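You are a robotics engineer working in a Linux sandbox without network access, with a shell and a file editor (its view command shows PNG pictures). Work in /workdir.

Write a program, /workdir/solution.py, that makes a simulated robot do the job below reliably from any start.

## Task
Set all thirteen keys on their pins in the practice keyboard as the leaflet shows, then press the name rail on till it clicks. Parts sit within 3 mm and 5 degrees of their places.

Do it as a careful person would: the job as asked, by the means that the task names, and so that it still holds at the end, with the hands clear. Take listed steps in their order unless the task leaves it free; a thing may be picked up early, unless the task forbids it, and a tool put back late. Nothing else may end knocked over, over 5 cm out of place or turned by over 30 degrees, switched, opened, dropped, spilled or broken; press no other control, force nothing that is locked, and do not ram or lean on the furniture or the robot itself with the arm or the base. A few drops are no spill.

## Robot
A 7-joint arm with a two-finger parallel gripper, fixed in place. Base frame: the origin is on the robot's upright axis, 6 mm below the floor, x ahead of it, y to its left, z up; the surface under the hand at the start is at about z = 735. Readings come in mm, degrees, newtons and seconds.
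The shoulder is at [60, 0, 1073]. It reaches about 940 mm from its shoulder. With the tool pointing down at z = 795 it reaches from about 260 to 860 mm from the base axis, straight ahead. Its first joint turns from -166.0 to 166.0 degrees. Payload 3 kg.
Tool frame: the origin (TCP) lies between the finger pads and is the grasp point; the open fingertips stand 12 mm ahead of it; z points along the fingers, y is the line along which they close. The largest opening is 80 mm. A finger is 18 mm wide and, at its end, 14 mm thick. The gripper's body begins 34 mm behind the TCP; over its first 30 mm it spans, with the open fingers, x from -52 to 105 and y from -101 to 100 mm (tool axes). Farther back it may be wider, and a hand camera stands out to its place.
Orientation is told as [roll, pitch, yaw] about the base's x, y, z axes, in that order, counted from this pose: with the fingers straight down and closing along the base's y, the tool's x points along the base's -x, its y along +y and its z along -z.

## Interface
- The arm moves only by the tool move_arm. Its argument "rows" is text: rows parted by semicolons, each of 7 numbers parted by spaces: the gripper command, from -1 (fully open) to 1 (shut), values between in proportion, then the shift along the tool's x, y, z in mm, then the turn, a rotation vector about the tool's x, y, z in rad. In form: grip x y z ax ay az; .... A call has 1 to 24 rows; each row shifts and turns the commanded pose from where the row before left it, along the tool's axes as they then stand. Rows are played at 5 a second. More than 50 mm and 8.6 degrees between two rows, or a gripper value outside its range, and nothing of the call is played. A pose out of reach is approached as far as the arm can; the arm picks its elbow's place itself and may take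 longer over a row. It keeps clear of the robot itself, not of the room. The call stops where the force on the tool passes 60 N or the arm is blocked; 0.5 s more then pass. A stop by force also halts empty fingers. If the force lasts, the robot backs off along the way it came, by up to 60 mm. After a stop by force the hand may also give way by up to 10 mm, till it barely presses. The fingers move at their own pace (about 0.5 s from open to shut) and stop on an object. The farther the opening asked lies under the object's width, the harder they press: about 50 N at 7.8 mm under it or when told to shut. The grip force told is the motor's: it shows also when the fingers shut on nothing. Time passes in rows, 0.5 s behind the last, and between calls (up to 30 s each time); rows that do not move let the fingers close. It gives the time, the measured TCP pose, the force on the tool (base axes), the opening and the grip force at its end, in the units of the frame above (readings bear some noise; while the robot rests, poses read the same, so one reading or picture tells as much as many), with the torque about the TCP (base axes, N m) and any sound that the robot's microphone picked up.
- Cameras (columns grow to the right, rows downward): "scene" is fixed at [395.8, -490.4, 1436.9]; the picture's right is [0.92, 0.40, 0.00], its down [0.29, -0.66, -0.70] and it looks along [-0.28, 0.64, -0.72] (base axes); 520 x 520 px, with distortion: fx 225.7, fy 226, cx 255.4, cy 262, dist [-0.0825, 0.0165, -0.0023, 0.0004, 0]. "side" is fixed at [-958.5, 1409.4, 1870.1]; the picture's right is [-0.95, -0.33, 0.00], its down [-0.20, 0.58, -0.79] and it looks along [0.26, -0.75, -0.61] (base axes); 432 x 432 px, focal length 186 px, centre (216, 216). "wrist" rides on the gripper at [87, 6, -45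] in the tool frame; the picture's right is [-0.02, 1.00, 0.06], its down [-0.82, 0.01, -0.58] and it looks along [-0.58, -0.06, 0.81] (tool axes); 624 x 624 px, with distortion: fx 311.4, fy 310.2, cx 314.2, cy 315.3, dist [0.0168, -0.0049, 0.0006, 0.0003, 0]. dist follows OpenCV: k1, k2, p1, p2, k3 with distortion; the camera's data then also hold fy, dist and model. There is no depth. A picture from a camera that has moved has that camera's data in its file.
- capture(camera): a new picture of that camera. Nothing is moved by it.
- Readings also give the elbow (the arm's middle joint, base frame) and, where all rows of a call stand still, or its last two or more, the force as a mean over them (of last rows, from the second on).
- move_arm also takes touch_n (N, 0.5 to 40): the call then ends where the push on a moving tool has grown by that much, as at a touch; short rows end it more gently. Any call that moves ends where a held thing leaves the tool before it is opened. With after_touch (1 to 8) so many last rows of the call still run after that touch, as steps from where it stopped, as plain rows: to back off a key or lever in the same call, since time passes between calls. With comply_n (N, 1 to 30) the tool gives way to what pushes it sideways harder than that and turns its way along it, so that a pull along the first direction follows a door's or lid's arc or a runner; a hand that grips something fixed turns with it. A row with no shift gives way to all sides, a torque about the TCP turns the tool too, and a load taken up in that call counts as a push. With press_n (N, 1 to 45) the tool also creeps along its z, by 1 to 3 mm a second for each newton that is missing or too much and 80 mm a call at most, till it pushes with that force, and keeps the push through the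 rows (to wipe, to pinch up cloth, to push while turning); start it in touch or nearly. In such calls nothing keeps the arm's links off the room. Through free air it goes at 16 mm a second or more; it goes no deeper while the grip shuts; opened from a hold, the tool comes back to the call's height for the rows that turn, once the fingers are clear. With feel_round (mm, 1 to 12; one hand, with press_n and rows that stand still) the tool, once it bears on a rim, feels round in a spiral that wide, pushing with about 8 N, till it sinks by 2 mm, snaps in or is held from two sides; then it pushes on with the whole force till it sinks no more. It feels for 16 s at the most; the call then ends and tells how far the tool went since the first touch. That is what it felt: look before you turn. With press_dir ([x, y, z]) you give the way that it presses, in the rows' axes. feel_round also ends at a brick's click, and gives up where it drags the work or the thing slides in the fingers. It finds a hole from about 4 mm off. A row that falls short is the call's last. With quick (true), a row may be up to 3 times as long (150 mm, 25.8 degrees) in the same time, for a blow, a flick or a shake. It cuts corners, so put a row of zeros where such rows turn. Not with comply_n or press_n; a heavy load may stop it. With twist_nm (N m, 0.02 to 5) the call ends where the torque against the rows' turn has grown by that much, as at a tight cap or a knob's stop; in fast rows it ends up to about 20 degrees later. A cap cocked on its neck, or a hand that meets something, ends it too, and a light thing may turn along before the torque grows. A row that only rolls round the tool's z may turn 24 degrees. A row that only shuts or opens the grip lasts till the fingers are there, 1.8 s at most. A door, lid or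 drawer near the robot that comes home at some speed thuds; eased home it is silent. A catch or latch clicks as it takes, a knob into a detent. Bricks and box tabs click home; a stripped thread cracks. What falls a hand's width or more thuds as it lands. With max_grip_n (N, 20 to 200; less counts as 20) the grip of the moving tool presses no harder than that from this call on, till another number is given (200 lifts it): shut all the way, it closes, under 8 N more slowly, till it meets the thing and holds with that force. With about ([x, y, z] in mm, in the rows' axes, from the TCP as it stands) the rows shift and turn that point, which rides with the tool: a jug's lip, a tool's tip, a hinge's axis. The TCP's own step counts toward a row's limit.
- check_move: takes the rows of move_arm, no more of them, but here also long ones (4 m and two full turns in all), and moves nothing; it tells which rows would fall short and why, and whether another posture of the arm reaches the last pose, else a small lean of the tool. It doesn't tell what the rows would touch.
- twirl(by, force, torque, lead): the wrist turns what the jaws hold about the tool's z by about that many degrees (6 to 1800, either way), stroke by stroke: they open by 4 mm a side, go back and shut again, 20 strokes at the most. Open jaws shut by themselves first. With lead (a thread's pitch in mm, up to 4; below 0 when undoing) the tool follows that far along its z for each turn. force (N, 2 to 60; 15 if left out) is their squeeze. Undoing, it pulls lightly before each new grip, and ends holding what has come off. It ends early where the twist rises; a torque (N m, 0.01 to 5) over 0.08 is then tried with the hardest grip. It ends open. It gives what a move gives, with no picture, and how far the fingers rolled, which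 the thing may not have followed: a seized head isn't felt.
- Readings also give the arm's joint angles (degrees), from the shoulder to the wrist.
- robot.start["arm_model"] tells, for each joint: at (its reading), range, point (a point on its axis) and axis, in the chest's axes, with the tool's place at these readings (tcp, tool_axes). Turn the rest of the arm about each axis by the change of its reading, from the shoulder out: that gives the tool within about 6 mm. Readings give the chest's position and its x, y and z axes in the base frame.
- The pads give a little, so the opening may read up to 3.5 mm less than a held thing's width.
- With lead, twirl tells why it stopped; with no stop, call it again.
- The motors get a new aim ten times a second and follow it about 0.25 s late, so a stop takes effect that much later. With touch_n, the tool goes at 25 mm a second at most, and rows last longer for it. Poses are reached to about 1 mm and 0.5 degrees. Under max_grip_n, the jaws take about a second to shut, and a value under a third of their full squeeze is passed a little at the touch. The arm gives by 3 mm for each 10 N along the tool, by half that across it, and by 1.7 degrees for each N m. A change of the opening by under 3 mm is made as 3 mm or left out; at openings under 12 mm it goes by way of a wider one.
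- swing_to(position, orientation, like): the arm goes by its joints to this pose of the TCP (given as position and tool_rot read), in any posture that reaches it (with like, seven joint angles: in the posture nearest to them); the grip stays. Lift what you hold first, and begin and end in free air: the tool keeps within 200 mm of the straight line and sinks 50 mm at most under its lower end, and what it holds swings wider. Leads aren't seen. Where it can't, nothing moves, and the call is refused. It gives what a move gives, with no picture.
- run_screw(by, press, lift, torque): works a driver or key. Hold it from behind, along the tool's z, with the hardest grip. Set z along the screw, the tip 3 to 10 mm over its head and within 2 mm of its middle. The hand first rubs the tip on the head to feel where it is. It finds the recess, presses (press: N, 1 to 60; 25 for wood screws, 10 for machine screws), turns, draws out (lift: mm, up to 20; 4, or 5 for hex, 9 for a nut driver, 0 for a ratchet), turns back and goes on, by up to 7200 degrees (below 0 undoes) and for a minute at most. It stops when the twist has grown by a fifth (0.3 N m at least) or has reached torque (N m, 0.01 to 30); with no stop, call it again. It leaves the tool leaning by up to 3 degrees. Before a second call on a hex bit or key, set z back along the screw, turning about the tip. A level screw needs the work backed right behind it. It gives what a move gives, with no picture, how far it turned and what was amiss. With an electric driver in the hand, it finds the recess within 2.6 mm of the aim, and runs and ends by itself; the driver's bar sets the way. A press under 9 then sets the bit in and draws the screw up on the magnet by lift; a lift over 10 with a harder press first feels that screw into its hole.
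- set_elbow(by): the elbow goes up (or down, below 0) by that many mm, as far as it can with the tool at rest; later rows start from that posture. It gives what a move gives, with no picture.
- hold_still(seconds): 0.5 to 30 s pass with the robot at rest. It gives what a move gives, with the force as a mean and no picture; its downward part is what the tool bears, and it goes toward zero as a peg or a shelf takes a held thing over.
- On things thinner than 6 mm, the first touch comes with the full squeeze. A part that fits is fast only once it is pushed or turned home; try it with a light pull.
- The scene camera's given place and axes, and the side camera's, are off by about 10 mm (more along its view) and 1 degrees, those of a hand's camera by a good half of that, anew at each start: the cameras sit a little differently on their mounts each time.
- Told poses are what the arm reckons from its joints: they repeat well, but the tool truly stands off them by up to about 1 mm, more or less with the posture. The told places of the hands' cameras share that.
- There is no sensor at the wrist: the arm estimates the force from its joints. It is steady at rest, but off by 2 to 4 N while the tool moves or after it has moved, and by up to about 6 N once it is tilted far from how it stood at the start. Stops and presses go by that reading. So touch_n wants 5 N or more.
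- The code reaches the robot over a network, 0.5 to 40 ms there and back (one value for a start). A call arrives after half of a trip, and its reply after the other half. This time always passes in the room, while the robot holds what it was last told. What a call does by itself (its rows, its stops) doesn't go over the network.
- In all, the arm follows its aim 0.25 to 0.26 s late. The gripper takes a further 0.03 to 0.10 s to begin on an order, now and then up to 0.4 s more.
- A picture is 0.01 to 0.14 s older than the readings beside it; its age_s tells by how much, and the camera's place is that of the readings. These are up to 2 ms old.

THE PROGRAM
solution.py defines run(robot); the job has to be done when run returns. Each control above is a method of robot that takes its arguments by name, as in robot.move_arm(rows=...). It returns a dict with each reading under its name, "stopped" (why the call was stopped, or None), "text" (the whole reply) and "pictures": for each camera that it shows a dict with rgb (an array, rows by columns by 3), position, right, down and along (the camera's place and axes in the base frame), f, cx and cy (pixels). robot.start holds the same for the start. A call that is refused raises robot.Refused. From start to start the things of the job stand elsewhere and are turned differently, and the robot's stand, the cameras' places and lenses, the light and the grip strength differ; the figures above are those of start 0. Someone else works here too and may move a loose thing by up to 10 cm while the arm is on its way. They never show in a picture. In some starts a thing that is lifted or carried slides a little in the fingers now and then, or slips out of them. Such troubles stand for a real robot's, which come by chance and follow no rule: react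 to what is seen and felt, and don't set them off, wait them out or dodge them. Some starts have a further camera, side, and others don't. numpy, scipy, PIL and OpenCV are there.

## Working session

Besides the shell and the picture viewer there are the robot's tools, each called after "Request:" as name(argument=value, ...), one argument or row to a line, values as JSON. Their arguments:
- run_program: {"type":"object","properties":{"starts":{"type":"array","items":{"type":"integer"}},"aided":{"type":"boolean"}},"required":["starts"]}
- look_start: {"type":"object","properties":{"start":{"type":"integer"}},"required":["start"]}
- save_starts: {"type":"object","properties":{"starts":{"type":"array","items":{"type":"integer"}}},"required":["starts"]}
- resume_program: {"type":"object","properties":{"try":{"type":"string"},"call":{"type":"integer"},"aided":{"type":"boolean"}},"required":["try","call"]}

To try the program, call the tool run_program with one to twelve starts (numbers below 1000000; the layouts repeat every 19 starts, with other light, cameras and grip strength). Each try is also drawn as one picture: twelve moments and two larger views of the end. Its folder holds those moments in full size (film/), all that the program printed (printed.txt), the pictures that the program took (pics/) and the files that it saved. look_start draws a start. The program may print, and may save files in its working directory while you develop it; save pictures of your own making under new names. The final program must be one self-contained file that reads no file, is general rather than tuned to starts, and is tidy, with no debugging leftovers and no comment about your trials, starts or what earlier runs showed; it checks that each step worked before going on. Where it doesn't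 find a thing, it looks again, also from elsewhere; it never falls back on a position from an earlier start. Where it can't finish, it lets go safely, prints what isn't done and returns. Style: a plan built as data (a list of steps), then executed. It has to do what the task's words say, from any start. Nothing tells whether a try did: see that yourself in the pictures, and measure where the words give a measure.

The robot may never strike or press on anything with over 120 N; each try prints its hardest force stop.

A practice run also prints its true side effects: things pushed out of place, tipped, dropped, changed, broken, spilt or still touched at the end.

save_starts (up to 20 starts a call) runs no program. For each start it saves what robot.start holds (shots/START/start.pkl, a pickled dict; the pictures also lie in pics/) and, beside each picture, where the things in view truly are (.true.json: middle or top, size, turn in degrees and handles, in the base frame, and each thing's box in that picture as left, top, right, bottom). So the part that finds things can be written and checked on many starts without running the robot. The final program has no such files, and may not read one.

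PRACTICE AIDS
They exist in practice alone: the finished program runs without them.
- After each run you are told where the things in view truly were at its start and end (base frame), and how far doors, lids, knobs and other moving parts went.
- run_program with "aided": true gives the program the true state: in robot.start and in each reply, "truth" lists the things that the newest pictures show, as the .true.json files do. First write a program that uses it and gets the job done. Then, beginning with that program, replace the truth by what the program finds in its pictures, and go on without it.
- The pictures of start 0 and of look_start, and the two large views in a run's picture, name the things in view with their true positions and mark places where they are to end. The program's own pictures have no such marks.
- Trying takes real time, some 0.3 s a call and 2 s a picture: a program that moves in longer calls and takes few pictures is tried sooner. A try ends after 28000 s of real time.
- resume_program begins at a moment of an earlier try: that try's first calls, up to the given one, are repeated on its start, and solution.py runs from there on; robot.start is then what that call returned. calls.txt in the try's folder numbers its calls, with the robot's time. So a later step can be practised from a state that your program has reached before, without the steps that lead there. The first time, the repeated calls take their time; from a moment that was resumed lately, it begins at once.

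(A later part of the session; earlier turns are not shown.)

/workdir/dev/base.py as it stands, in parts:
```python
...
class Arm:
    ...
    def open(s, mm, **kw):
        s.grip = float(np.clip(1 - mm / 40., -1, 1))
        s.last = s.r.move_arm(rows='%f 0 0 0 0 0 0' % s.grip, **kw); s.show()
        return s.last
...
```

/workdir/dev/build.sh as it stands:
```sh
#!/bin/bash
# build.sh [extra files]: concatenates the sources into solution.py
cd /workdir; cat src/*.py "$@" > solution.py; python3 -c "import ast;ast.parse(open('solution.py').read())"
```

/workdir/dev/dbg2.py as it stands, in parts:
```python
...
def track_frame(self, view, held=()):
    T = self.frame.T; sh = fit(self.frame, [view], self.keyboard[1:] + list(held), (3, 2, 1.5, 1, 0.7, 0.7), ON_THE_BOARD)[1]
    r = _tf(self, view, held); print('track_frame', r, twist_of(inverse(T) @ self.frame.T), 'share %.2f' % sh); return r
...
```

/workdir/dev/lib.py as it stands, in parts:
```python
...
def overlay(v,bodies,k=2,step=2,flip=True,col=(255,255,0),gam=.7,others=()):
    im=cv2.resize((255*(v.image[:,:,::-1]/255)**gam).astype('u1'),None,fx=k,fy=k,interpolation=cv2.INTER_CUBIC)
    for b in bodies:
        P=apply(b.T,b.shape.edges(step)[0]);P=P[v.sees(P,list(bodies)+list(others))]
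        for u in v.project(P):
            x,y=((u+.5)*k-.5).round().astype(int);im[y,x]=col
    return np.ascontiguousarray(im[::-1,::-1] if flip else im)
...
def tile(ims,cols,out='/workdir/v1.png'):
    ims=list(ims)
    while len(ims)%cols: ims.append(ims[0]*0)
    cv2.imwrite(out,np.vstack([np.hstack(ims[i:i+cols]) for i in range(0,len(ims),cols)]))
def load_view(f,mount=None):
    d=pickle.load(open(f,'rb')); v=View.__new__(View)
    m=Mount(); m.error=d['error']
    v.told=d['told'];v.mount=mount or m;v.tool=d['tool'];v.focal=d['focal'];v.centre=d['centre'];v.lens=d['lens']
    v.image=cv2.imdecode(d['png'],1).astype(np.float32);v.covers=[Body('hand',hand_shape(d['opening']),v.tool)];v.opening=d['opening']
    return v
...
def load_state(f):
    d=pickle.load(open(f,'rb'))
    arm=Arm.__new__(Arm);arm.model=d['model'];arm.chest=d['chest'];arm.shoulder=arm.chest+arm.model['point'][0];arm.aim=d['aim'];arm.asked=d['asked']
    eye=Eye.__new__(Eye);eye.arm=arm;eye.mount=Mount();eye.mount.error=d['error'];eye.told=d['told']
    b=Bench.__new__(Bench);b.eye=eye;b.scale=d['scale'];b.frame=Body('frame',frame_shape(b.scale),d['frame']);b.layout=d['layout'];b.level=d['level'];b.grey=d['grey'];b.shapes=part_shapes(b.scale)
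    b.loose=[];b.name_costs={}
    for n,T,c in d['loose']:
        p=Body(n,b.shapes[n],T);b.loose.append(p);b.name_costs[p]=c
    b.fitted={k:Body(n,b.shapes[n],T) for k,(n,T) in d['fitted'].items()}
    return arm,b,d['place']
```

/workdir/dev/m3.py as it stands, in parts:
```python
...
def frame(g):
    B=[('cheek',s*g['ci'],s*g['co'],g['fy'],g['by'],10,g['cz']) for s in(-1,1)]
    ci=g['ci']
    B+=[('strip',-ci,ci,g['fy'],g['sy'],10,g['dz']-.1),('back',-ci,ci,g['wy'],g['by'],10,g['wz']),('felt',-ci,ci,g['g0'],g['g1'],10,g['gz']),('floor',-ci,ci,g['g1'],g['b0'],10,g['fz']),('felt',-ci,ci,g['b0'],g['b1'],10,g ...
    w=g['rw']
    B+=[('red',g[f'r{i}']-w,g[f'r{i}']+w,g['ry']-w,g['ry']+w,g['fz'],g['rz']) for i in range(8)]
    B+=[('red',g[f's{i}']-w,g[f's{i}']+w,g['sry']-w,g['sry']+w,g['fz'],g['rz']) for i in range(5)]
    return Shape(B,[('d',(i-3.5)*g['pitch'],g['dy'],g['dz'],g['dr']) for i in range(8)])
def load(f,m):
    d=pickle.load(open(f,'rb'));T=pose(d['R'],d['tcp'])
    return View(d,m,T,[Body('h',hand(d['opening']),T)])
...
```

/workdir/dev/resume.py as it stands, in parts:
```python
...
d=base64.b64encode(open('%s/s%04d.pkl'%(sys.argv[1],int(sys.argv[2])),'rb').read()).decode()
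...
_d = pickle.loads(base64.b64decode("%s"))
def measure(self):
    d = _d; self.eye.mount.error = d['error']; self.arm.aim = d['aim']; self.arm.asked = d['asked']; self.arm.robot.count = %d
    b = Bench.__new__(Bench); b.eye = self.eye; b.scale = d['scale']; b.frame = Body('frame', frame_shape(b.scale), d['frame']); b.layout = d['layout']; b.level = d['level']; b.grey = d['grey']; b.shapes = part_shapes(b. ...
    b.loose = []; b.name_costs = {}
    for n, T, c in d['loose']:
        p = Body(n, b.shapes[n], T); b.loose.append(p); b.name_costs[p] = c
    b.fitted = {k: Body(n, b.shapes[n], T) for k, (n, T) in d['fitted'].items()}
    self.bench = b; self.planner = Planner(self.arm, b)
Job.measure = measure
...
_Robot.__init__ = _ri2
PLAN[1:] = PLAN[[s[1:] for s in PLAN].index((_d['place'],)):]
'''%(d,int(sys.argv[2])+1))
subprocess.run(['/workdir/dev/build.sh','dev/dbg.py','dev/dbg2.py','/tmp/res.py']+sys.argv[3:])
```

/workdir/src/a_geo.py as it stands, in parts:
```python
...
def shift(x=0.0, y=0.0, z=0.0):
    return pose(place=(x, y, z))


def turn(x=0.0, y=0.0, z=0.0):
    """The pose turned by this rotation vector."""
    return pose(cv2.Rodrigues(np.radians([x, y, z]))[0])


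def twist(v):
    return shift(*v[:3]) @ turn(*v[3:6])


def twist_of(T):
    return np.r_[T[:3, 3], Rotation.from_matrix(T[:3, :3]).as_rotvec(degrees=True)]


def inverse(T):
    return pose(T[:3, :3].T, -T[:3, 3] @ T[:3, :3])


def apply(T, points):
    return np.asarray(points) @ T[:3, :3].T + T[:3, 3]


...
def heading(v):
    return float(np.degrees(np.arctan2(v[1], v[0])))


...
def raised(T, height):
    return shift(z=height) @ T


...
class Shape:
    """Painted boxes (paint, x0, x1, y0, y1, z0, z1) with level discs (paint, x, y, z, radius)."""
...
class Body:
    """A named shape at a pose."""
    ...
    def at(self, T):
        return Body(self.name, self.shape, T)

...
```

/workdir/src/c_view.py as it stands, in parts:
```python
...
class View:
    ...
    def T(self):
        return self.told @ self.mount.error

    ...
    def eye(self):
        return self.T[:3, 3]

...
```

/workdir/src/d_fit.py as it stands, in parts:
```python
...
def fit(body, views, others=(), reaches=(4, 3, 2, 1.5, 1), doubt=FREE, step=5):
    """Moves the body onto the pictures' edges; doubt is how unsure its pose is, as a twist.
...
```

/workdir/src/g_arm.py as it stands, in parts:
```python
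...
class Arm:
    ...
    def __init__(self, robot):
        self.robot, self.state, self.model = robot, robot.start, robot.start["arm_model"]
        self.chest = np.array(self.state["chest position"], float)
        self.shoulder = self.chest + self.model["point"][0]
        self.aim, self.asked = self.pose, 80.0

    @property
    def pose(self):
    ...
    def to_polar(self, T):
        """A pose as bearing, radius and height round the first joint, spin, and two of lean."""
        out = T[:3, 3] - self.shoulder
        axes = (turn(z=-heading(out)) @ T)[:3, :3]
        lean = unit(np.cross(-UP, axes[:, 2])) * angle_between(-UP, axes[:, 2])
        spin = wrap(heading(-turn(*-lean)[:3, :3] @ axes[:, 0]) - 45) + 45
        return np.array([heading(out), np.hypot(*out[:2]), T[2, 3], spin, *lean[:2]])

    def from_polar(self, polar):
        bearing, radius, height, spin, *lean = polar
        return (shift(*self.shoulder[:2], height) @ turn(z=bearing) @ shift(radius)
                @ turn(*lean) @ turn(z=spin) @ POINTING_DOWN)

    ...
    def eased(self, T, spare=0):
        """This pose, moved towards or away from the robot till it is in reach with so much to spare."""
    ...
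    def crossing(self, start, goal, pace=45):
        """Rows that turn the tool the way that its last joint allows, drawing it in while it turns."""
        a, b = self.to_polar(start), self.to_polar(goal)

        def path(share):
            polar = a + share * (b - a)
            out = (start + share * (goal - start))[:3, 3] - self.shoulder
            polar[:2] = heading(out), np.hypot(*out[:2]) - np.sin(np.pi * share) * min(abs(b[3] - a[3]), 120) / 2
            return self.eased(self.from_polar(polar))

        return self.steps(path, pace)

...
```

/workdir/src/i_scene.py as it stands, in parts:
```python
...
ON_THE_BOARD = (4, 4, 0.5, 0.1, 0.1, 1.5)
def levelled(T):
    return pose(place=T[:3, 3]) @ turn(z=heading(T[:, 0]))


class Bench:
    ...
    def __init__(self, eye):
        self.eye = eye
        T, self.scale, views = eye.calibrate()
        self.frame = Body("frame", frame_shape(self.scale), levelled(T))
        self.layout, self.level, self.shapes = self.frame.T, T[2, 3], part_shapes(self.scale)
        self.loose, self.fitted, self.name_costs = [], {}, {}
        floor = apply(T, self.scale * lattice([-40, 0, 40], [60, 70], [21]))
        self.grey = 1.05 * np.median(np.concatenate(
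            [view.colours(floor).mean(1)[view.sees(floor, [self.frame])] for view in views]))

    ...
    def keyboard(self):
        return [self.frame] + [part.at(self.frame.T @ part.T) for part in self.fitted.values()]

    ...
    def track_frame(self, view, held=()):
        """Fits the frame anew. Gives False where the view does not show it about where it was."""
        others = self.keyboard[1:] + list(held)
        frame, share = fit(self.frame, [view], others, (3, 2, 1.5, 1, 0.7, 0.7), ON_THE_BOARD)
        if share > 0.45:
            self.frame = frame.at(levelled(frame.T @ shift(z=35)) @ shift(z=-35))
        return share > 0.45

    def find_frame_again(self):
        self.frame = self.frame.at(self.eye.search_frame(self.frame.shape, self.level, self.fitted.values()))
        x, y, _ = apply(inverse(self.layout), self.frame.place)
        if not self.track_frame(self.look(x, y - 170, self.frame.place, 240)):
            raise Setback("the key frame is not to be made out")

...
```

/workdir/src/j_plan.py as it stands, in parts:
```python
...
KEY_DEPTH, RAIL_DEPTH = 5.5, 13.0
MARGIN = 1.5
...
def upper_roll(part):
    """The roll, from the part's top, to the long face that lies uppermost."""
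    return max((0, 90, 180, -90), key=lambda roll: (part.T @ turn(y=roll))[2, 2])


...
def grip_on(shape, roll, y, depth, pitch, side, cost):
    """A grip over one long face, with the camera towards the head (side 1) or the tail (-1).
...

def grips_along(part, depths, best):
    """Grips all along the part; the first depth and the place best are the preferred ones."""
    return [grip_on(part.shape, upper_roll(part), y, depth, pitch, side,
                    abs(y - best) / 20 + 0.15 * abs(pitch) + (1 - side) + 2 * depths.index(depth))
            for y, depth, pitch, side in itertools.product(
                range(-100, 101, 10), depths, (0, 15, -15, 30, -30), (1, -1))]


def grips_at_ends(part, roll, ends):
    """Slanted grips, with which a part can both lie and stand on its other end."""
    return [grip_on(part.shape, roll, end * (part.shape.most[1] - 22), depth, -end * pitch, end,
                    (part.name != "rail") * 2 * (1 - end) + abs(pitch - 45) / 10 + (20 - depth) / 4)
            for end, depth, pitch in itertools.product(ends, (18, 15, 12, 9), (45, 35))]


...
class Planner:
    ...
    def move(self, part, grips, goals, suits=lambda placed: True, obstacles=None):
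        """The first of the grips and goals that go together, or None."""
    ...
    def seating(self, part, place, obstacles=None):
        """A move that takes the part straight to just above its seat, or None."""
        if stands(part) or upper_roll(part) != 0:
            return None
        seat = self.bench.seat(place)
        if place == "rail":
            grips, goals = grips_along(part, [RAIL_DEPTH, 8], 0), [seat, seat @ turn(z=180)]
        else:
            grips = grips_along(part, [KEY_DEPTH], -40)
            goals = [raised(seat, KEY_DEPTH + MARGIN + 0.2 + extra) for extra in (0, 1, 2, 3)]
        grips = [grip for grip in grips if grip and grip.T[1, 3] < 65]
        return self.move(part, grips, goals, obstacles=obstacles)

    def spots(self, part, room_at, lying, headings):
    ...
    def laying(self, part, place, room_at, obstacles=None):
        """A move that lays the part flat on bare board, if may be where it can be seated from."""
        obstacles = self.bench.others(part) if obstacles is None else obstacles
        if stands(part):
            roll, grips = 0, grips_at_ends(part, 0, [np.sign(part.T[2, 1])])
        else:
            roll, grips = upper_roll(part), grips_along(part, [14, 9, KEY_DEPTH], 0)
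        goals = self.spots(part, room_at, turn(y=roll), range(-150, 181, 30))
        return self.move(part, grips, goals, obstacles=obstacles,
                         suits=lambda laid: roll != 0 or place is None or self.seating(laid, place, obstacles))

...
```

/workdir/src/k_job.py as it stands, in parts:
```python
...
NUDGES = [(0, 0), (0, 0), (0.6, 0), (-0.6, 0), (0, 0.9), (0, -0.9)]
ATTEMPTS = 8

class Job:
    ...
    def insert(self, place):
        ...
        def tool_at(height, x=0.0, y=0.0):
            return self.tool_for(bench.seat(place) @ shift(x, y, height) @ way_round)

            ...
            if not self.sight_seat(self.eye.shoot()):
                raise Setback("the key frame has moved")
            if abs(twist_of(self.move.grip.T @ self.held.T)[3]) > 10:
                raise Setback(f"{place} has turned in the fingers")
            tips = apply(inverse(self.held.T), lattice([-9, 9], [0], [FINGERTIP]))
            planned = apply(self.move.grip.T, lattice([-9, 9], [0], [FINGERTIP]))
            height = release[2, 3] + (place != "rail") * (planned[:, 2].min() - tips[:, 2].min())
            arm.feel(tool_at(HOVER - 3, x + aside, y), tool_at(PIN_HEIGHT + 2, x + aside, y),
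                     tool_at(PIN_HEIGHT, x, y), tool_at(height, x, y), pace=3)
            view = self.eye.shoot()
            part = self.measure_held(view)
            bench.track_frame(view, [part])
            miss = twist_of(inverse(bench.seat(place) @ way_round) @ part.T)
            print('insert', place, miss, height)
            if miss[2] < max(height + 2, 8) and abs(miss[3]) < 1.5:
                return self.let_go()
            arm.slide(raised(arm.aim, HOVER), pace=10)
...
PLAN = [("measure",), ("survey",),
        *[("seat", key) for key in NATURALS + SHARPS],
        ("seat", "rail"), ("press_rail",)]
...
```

```bash
cd /workdir && grep -v '^$' runs/014_start1/printed.txt | awk '/ADVANCE A sharp/{f=1} /ADVANCE rail/{f=0} f' | sed 's/ J \[[^]]*\]//; s/; the commanded.*//' | cut -c1-250 | sed -n '13,50p'; grep -B6 -A3 'left the tool' runs/014_start1/printed.txt | cut -c1-300 | head -9
cat > dev/t11.py <<'EOF'
exec(open('/workdir/dev/lib.py').read())
r='runs/014_start1/'
arm,b,_=load_state(r+'s0405.pkl')
G=lambda x,y,z,s=-1:twist([x,y,z,127.28*s,127.28,0])
ims=[]
for n,name,g in ((30,'sharp',G(0,-40,22.2,1)),(31,'sharp',G(0,-40,22.2,1)),(32,'sharp',G(0,-40,22.2,1)),(46,None,0),(47,'rail',G(0,0,12)),(49,'rail',G(0,0,12))):
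    v=load_view(r+'v%03d.pkl'%n)
    ims.append(overlay(v,[Body(name,b.shapes[name],v.tool@inverse(g))] if name else [],k=1,step=3))
tile(ims,3)
EOF
python3 dev/t11.py
```

```text
      . t540.7 n5 {'touch_n': 7} [27.8, 512.2, 769.8] err [-0.0, -0.0, 0.2, 0.1, -0.2, 0.3] F [0.0, 0.6, 0.4] op 19.0 0.1  
      . t541.6 n0  [27.8, 512.2, 769.8] err [-0.0, -0.0, 0.2, 0.1, -0.2, -0.2] F [0.0, 0.5, 0.0] op 9.2 50.2  
      . t542.7 n3  [27.9, 512.1, 799.6] err [0.1, -0.1, 0.4, 0.1, -0.2, -0.2] F [2.0, -1.0, -1.0] op 9.2 49.8  
      . t546.3 n14  [328.3, 430.1, 873.9] err [-0.2, -0.6, -0.2, -0.2, -0.1, 0.2] F [0.4, -0.6, -0.7] op 9.2 49.6  
      . t547.2 n1  [328.0, 430.2, 874.1] err [-0.4, -0.8, -0.4, -0.2, -0.1, 0.3] F [0.4, -0.6, -0.7] op 9.2 49.9  
   [view 30]
glance_at_held True [ 0.87 -0.02 -1.12 -0.8   0.41 -0.17] sure 0.54 (2.7s)
track_frame True [ 0.65  0.01 -0.33  0.    0.    0.03] share 0.81
      . t551.6 n3  [329.0, 428.6, 827.3] err [0.2, 0.3, -0.0, -0.1, 0.2, -0.2] F [1.6, 0.0, -0.4] op 9.2 50.0  
   [view 31]
glance_at_held True [ 0.41 -0.06 -1.   -0.91 -0.19  0.  ] sure 0.57 (2.4s)
track_frame True [-0.1   1.38 -0.13  0.    0.   -0.03] share 0.79
      . t556.6 n10 {'touch_n': 6} [329.3, 429.5, 811.1] err [-0.7, -0.3, -5.6, 0.3, -0.1, -0.1] F [0.8, 0.4, 0.1] op 9.2 49.8 stopped in row 10: the force on the tool changed by as much as was asked
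   [view 32]
glance_at_held True [ 0.24 -0.11 -0.68 -0.89  0.04  0.05] sure 0.56 (2.5s)
track_frame True [ 0.14 -0.1  -0.17  0.    0.   -0.08] share 0.77
insert A sharp [-0.59 -0.55 13.64  0.26  0.42  0.14] 8.226107701214104
      . t560.8 n4  [329.5, 429.9, 841.4] err [0.4, -0.2, -0.3, 0.0, 0.0, 0.0] F [0.0, -0.1, -0.8] op 9.2 50.1  
      . t561.9 n1  [329.8, 429.9, 827.1] err [-0.1, -0.4, 0.3, -0.4, 0.2, -0.2] F [0.5, 0.8, 0.0] op 9.2 50.1  
   [view 33]
glance_at_held True [-0.09 -0.02 -0.58 -1.1  -0.38  0.01] sure 0.55 (2.6s)
track_frame True [-0.03  0.1   0.23  0.    0.    0.08] share 0.79
      . t566.9 n9 {'touch_n': 6} [330.5, 430.3, 812.2] err [0.3, -0.3, -6.6, -0.3, 0.1, -0.1] F [1.8, -0.2, -0.1] op 9.2 50.1 stopped in row 9: the force on the tool changed by as much as was asked
   [view 34]
glance_at_held True [ 0.24 -0.12 -0.69 -0.76  0.4   0.04] sure 0.58 (2.6s)
track_frame True [-0.15  0.03 -0.21  0.    0.   -0.12] share 0.79
insert A sharp [-0.36  1.33 15.14  0.99  0.25  0.15] 7.84278883344224
      . t571.2 n4  [330.6, 430.8, 841.8] err [0.4, -0.3, 0.4, 0.0, -0.1, -0.1] F [0.6, -1.8, -1.9] op 9.2 50.2  
      . t572.3 n1  [331.0, 429.9, 827.3] err [0.6, -0.0, 0.1, 0.3, -0.2, 0.2] F [-0.6, -0.7, -1.7] op 9.2 50.4  
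   [view 35]
glance_at_held True [ 0.19  0.   -0.83 -0.85  0.01 -0.05] sure 0.57 (2.5s)
track_frame True [0.11 0.27 0.11 0.   0.   0.13] share 0.78
      . t577.2 n9 {'touch_n': 6} [331.5, 429.8, 812.1] err [0.6, 0.3, -6.7, 0.2, 0.1, 0.1] F [-0.9, -0.5, 0.2] op 9.2 50.1 stopped in row 8: the force on the tool changed by as much as was asked
   [view 36]
glance_at_held True [ 0.7  -0.16 -1.09 -0.49  0.84  0.01] sure 0.57 (2.5s)
track_frame True [ 0.3  -0.16  0.11  0.    0.   -0.04] share 0.75
insert A sharp [ 0.5   1.64 15.65  0.99  0.78 -0.15] 8.033747419166808
      . t581.4 n4  [330.9, 429.9, 842.1] err [-0.4, -0.5, 0.0, 0.0, -0.1, 0.0] F [0.0, 0.1, -0.1] op 9.2 49.7  
      . t846.0 n2  [343.2, 175.9, 786.4] err [0.7, -0.5, 0.3, 0.2, 0.0, 0.0] F [0.8, 0.3, -1.0] op 29.0 0.2 J [27, 9, 3, 166, -5, 4, -83]  
   [view 76]
track rail True [ 0.08  0.1   0.03 -0.06 -0.01  0.05] sure 0.64
      . t848.1 n6 {'touch_n': 7} [343.1, 176.1, 757.8] err [0.6, -0.4, -0.0, 0.2, -0.1, 0.1] F [0.4, -0.4, 0.0] op 29.0 0.1 J [30, 17, 0, 164, -6, -1, -82]  
      . t849.0 n0  [342.9, 175.9, 757.7] err [0.7, -0.1, 0.1, -0.0, 0.1, 0.1] F [0.1, 0.5, 0.4] op 19.8 50.3 J [31, 17, 0, 164, -6, -1, -82]  
      . t850.1 n3  [342.7, 175.4, 787.9] err [1.0, 0.3, -0.1, -0.1, 0.1, 0.1] F [0.6, 0.8, -1.7] op 19.8 49.9 J [28, 9, 2, 166, -6, 4, -83]  
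      . t851.3 n25  [330.9, 193.1, 856.2] err [-231.3, -199.5, 28.3, 0.1, -0.3, -157.8] F [0.7, -0.4, -1.3] op 0.0 38.5 J [26, -8, 10, 168, 4, 19, -74] stopped in row 4: the held thing left the tool; the commanded pose is now the measured one {'stopped in row 4': 'the held thing left the tool; the c
rail: the arm stopped: stopped in row 4: the held thing left the tool; the commanded pose is now the measured one
      . t852.2 n0  [331.0, 193.2, 856.1] err [-0.1, -0.1, 0.1, -0.0, -0.1, 0.0] F [0.8, -0.6, -1.7] op 6.0 0.1 J [26, -8, 10, 168, 4, 19, -74]  
```

View /workdir/v1.png

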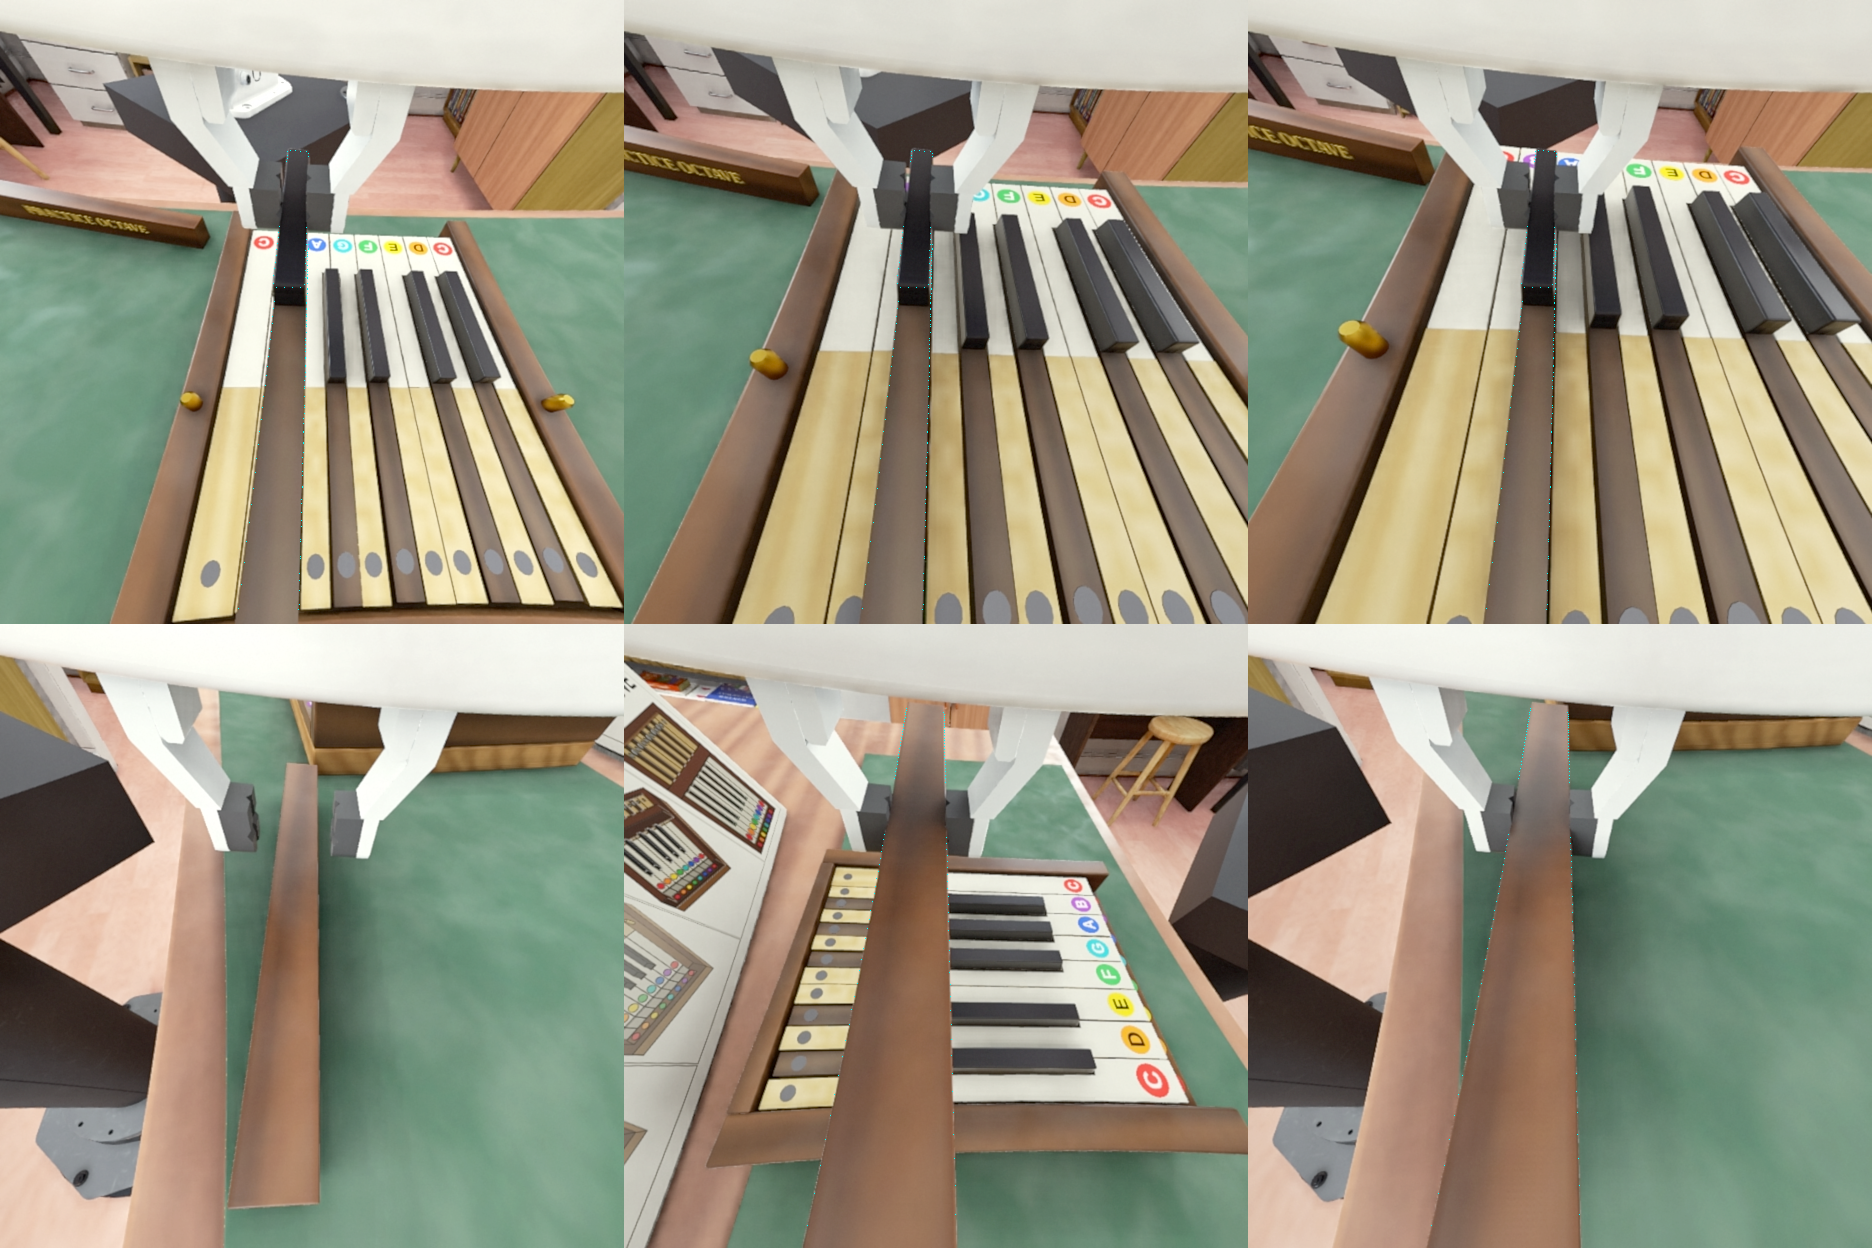

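```bash
cd /workdir && python3 - <<'EOF'
p='/workdir/src/a_geo.py';s=open(p).read()
s+='''

def joined(bodies):
    """One shape for bodies that stand square to each other."""
    boxes, discs = [], []
    for body in bodies:
        spans = np.stack([apply(body.T, body.shape.low), apply(body.T, body.shape.high)], 2)
        boxes += [(paint, *span.ravel()) for paint, span in zip(body.shape.paints, spans)]
        discs += [(paint, *apply(body.T, middle), radius) for paint, middle, radius in body.shape.discs]
    return Shape(boxes, discs)
'''
open(p,'w').write(s)
EOF
cat > dev/t12.py <<'EOF'
exec(open('/workdir/dev/lib.py').read())
r='runs/014_start1/'
tr=pickle.load(open(r+'truth.pkl','rb'))
print([t for t in tr if t[1]==43][0][2][:2])
sts=sorted(glob.glob(r+'s0*.pkl'))
G=lambda x,y,z,s=-1:twist([x,y,z,127.28*s,127.28,0])
F0=load_state(sts[0])[1].frame.T
for st,ns,sd in ((0,(2,3,4,5,6),-1),(2,(16,17,18),-1),(4,(30,31,32,33,35,43,44),1),(5,(47,),-1)):
    arm,b,_=load_state(sts[st])
    sh=joined([b.frame.at(np.eye(4)),*b.fitted.values()])
    for n in ns:
        v=load_view(r+'v%03d.pkl'%n)
        held=[] if v.opening>50 else [Body('sharp',b.shapes['sharp'],v.tool@inverse(G(0,-40,22.2,sd)))] if n<47 else [Body('rail',b.shapes['rail'],v.tool@inverse(G(0,0,12)))]
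        b.frame.T=F0
        f,s1=fit(b.frame,[v],b.keyboard[1:]+held,(3,2,1.5,1,.7,.7),ON_THE_BOARD);t=time.time()
        g,s2=fit(Body('k',sh,F0),[v],held,(3,2,1.5,1,.7,.7),ON_THE_BOARD)
        print(n,twist_of(shift(z=-40)@inverse(F0)@f.T@shift(z=40)),'%.2f'%s1,twist_of(shift(z=-40)@inverse(F0)@g.T@shift(z=40)),'%.2f %.1fs'%(s2,time.time()-t))
EOF
python3 dev/t12.py
```

```text
[{'name': 'key frame', 'centre': [308.0, 473.0, 766.0], 'size': [214.0, 257.0, 65.0], 'yaw': -51.0, 'tilt': 0, 'foot_top_z': [733.0, 798.0]}, {'name': 'red dot key', 'centre': [264.0, 535.0, 771.0], 'size': [21.0, 223.0, 20.0], 'yaw': -51.0, 'tilt': 0, 'foot_top_z': [761.0, 781.0]}]
2 [-0.27 -0.04 -0.28  0.11  0.07  0.04] 0.79 [-0.27  0.23 -0.26  0.03  0.08 -0.07] 0.85 0.3s
3 [-0.2  -0.   -0.15  0.13  0.03  0.04] 0.82 [-0.23  0.26 -0.33  0.12  0.08 -0.  ] 0.88 0.2s
4 [-0.23  0.06 -0.19  0.16  0.03  0.14] 0.84 [-0.18  0.38 -0.42  0.18  0.09  0.03] 0.87 0.2s
5 [-0.3   0.14 -0.48  0.11  0.21  0.02] 0.77 [-0.51  0.2  -0.38  0.12  0.12  0.01] 0.77 0.2s
6 [-0.3   0.31 -0.16  0.08  0.02  0.02] 0.76 [-0.36  0.39 -0.17  0.06  0.05  0.01] 0.82 0.2s
16 [-0.35  0.16 -0.06  0.11  0.01  0.04] 0.79 [-0.43  0.35 -0.15  0.02  0.01  0.04] 0.85 0.4s
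17 [-0.41 -0.02 -0.31  0.08  0.03  0.06] 0.80 [-0.38  0.26 -0.3   0.03  0.06  0.02] 0.86 0.2s
18 [-0.45 -0.2  -0.61  0.07 -0.03  0.14] 0.76 [-0.23  0.27 -0.52  0.08  0.09 -0.03] 0.85 0.2s
30 [-0.11  0.32 -0.63  0.1   0.05  0.13] 0.81 [-0.35  0.93 -0.69  0.08  0.    0.1 ] 0.84 0.4s
31 [-0.22  1.74 -0.72  0.05  0.08  0.12] 0.80 [-0.56  0.42 -0.68  0.09  0.09  0.09] 0.87 0.2s
32 [-0.12  1.5  -0.88  0.04  0.06  0.03] 0.80 [-0.5   0.44 -0.74  0.1   0.02  0.09] 0.88 0.2s
33 [-0.11  1.69 -0.65  0.06  0.09  0.12] 0.79 [-0.48  0.5  -0.6   0.1   0.06  0.1 ] 0.87 0.2s
35 [-0.17  1.9  -0.75  0.05  0.08  0.13] 0.78 [-0.53  0.62 -0.7   0.1   0.05  0.13] 0.86 0.2s
43 [-0.42  0.36 -0.04  0.09  0.03  0.06] 0.81 [-0.44  0.47 -0.07  0.08  0.03  0.05] 0.78 0.3s
44 [0.   0.22 0.15 0.07 0.06 0.03] 0.83 [-0.05  0.28  0.17  0.06  0.02  0.07] 0.77 0.2s
47 [-0.26  0.07 -0.76  0.04 -0.04  0.06] 0.77 [-0.32  0.43 -0.97  0.08 -0.07 -0.  ] 0.79 0.4s
```

```bash
cd /workdir && python3 - <<'EOF'
p='/workdir/src/i_scene.py';s=open(p).read()
a=s.index('        others = self.keyboard[1:] + list(held)');b=s.index('    def find_frame_again')
s=s[:a]+'''        whole = Body("keyboard", joined([self.frame.at(np.eye(4)), *self.fitted.values()]), self.frame.T)
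        whole, share = fit(whole, [view], held, (3, 2, 1.5, 1, 0.7, 0.7), ON_THE_BOARD)
        if share > 0.55:
            self.frame = self.frame.at(levelled(whole.T @ shift(z=35)) @ shift(z=-35))
        return share > 0.55

'''+s[b:]
s=s.replace('''        self.loose, self.fitted, self.name_costs = [], {}, {}
''','''        self.loose, self.fitted, self.name_costs = [], {}, {}
        eye.arm.hub = apply(T, [0, -30, 0])
''')
open(p,'w').write(s)
p='/workdir/src/g_arm.py';s=open(p).read()
s=s.replace('''        self.aim, self.asked = self.pose, 80.0
''','''        self.aim, self.asked = self.pose, 80.0
        self.hub = self.aim[:3, 3]  # a place over the table with room all round
''')
a=s.index('        """Rows that turn the tool the way');b=s.index('            return self.eased(self.from_polar(polar))')
s=s[:a]+'''        """Rows that turn the tool the way that its last joint allows, nearing the hub while it turns."""
        a, b = self.to_polar(start), self.to_polar(goal)

        def path(share):
            polar, place = a + share * (b - a), (start + share * (goal - start))[:2, 3]
            inwards = self.hub[:2] - place
            detour = np.sin(np.pi * share) * min(abs(b[3] - a[3]), 120) / 2
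            out = place + detour * inwards / max(np.linalg.norm(inwards), 100) - self.shoulder[:2]
            polar[:2] = heading(out), np.hypot(*out)
'''+s[b:]
open(p,'w').write(s)
p='/workdir/src/j_plan.py';s=open(p).read()
a=s.index('def grips_along');b=s.index('def grips_at_ends')
s=s[:a]+'''def grips_along(part, depths, places, best, sides=(1, -1)):
    """Grips at these places along the part; the place best, the first depth and side are preferred."""
    return [grip_on(part.shape, upper_roll(part), y, depth, pitch, side,
                    abs(y - best) / 20 + 0.15 * abs(pitch) + 2 * sides.index(side) + 2 * depths.index(depth))
            for y, depth, pitch, side in itertools.product(places, depths, (0, 15, -15, 30, -30), sides)]


'''+s[b:]
a=s.index('        if place == "rail":\n            grips, goals');b=s.index('        return self.move(part, grips, goals, obstacles=obstacles)\n')
s=s[:a]+'''        if place == "rail":  # it is held off its middle, so that the camera sees one end
            grips = [grip for side in (1, -1) for grip in grips_along(
                part, [RAIL_DEPTH, 8], -side * np.arange(45, 90, 10), -side * 45, [side])]
            goals = [seat, seat @ turn(z=180)]
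        else:
            grips = grips_along(part, [KEY_DEPTH], range(-100, 61, 10), -40)
            goals = [raised(seat, KEY_DEPTH + MARGIN + 0.2 + extra) for extra in (0, 1, 2, 3)]
'''+s[b:]
s=s.replace("grips_along(part, [14, 9, KEY_DEPTH], 0)","grips_along(part, [14, 9, KEY_DEPTH], range(-100, 101, 10), -20)")
open(p,'w').write(s)
p='/workdir/src/k_job.py';s=open(p).read()
s=s.replace("tool_at(height, x, y), pace=3)","tool_at(height, x, y), pace=3, touch=10)")
open(p,'w').write(s)
p='/workdir/dev/dbg2.py';s=open(p).read()
s=s.replace("sh = fit(self.frame, [view], self.keyboard[1:] + list(held), (3, 2, 1.5, 1, 0.7, 0.7), ON_THE_BOARD)[1]","sh = fit(Body('', joined([self.frame.at(np.eye(4)), *self.fitted.values()]), T), [view], held, (3, 2, 1.5, 1, 0.7, 0.7), ON_THE_BOARD)[1]")
open(p,'w').write(s)
p='/workdir/dev/resume.py';s=open(p).read()
s=s.replace("    self.bench = b;","    self.arm.hub = apply(b.layout, [0, -30, 0]); self.bench = b;")
s=s.replace("PLAN[1:] = PLAN[[s[1:] for s in PLAN].index((_d['place'],)):]","PLAN[1:] = PLAN[PLAN.index(('seat', _d['place'])):]")
open(p,'w').write(s)
p='/workdir/dev/lib.py';s=open(p).read()
s=s.replace("    return arm,b,d['place']","    arm.hub=apply(b.layout,[0,-30,0])\n    return arm,b,d['place']")
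open(p,'w').write(s)
EOF
sed -n '400,408p' runs/014_start1/calls.txt | cut -c1-100; head -3 runs/014_start1/calls.txt | cut -c1-100; wc -l runs/014_start1/calls.txt; grep -B8 'ADVANCE rail call 405' runs/014_start1/printed.txt | cut -c1-80
```

```text
400 623.3 s move_arm
401 623.4 s capture
402 625.1 s move_arm
403 626.0 s move_arm
404 626.0 s capture
405 629.3 s move_arm
406 630.5 s swing_to
407 631.3 s move_arm
408 632.2 s move_arm
1 2.4 s move_arm
2 2.4 s capture
3 4.7 s move_arm
714 runs/014_start1/calls.txt
   [view 43]
track_frame True [-0.02 -0.88  0.45  0.    0.    0.04] share 0.84
      . t625.1 n4  [339.9, 396.2, 887.8] err [-0.4, 0.2, 0.2, 0.0, 0.1, -0.2] F 
      . t626.0 n1  [339.8, 396.2, 887.9] err [-0.3, 0.3, 0.1, 0.0, 0.1, -0.1] F 
   [view 44]
track_frame True [ 0.43 -0.14  0.21  0.    0.   -0.03] share 0.87
inspect A sharp [ 0.38  1.16 -1.12  0.46 -0.66 -0.13] 0.6061977925319592
inspect TRUE sharp key d [-1.06 -0.9   1.15] tilt 0 (10.3s)
ADVANCE rail call 405 view 45
```

```bash
cd /workdir && cp runs/014_start1/s0405.pkl runs/014_start1/s0404.pkl && sed -i 's/int(sys.argv\[2\])+1))/int(sys.argv[2])))/' dev/resume.py && sed -i 's/ATTEMPTS = 8/ATTEMPTS = 5/' src/k_job.py && python3 dev/resume.py runs/014_start1 404
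```

```text
(no output)
```

Request:
resume_program(
  try="014_start1",
  call=404,
  aided=true,
)

```text
start 1: the program ran to its end; ended at 721 s after 64 calls; force stops 0; side effects: none; picture: runs/015_start1/film.png
truly, at the start (base frame, mm): key frame middle [308.0, 473.0, 766.0], turned -51.0 degrees; red dot key middle [464.0, 291.0, 743.0], turned -49.0 degrees; orange dot key middle [96.0, 719.0, 743.0], turned -49.0 degrees; yellow dot key middle [179.0, 594.0, 743.0], turned -34.0 degrees; green dot key middle [396.0, 369.0, 743.0], turned 121.0 degrees; teal dot key middle [554.0, 186.0, 743.0], turned -49.0 degrees; blue dot key middle [496.0, 253.0, 743.0], turned -49.0 degrees; purple dot key middle [36.0, 787.0, 743.0], turned -49.0 degrees; wide red dot key middle [127.0, 682.0, 743.0], turned -49.0 degrees; sharp key middle [157.0, 648.0, 749.0], turned -47.0 degrees; sharp key middle [412.0, 310.0, 749.0], turned 137.0 degrees; sharp key middle [66.0, 754.0, 749.0], turned -49.0 degrees; sharp key middle [526.0, 220.0, 749.0], turned -49.0 degrees; sharp key middle [53.0, 482.0, 749.0], turned -139.0 degrees; name rail middle [343.0, 175.0, 746.0], turned 120.0 degrees; keyboard project board middle [270.0, 465.0, 728.0], turned -49.0 degrees
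truly, at the end (base frame, mm): key frame middle [309.0, 474.0, 766.0], turned -51.0 degrees; red dot key middle [264.0, 536.0, 771.0], turned -51.0 degrees; orange dot key middle [278.0, 519.0, 771.0], turned -51.0 degrees; yellow dot key middle [292.0, 502.0, 771.0], turned -51.0 degrees; green dot key middle [306.0, 486.0, 771.0], turned -51.0 degrees; teal dot key middle [320.0, 468.0, 771.0], turned -51.0 degrees; blue dot key middle [333.0, 452.0, 771.0], turned -51.0 degrees; purple dot key middle [347.0, 434.0, 771.0], turned -51.0 degrees; wide red dot key middle [361.0, 418.0, 771.0], turned -51.0 degrees; sharp key middle [329.0, 494.0, 777.0], turned -51.0 degrees; sharp key middle [345.0, 475.0, 777.0], turned -51.0 degrees; sharp key middle [288.0, 544.0, 777.0], turned -51.0 degrees; sharp key middle [305.0, 524.0, 777.0], turned -51.0 degrees; sharp key middle [361.0, 456.0, 777.0], turned -51.0 degrees; name rail middle [341.0, 500.0, 798.0], turned 129.0 degrees; keyboard project board middle [270.0, 465.0, 728.0], turned -49.0 degrees
```

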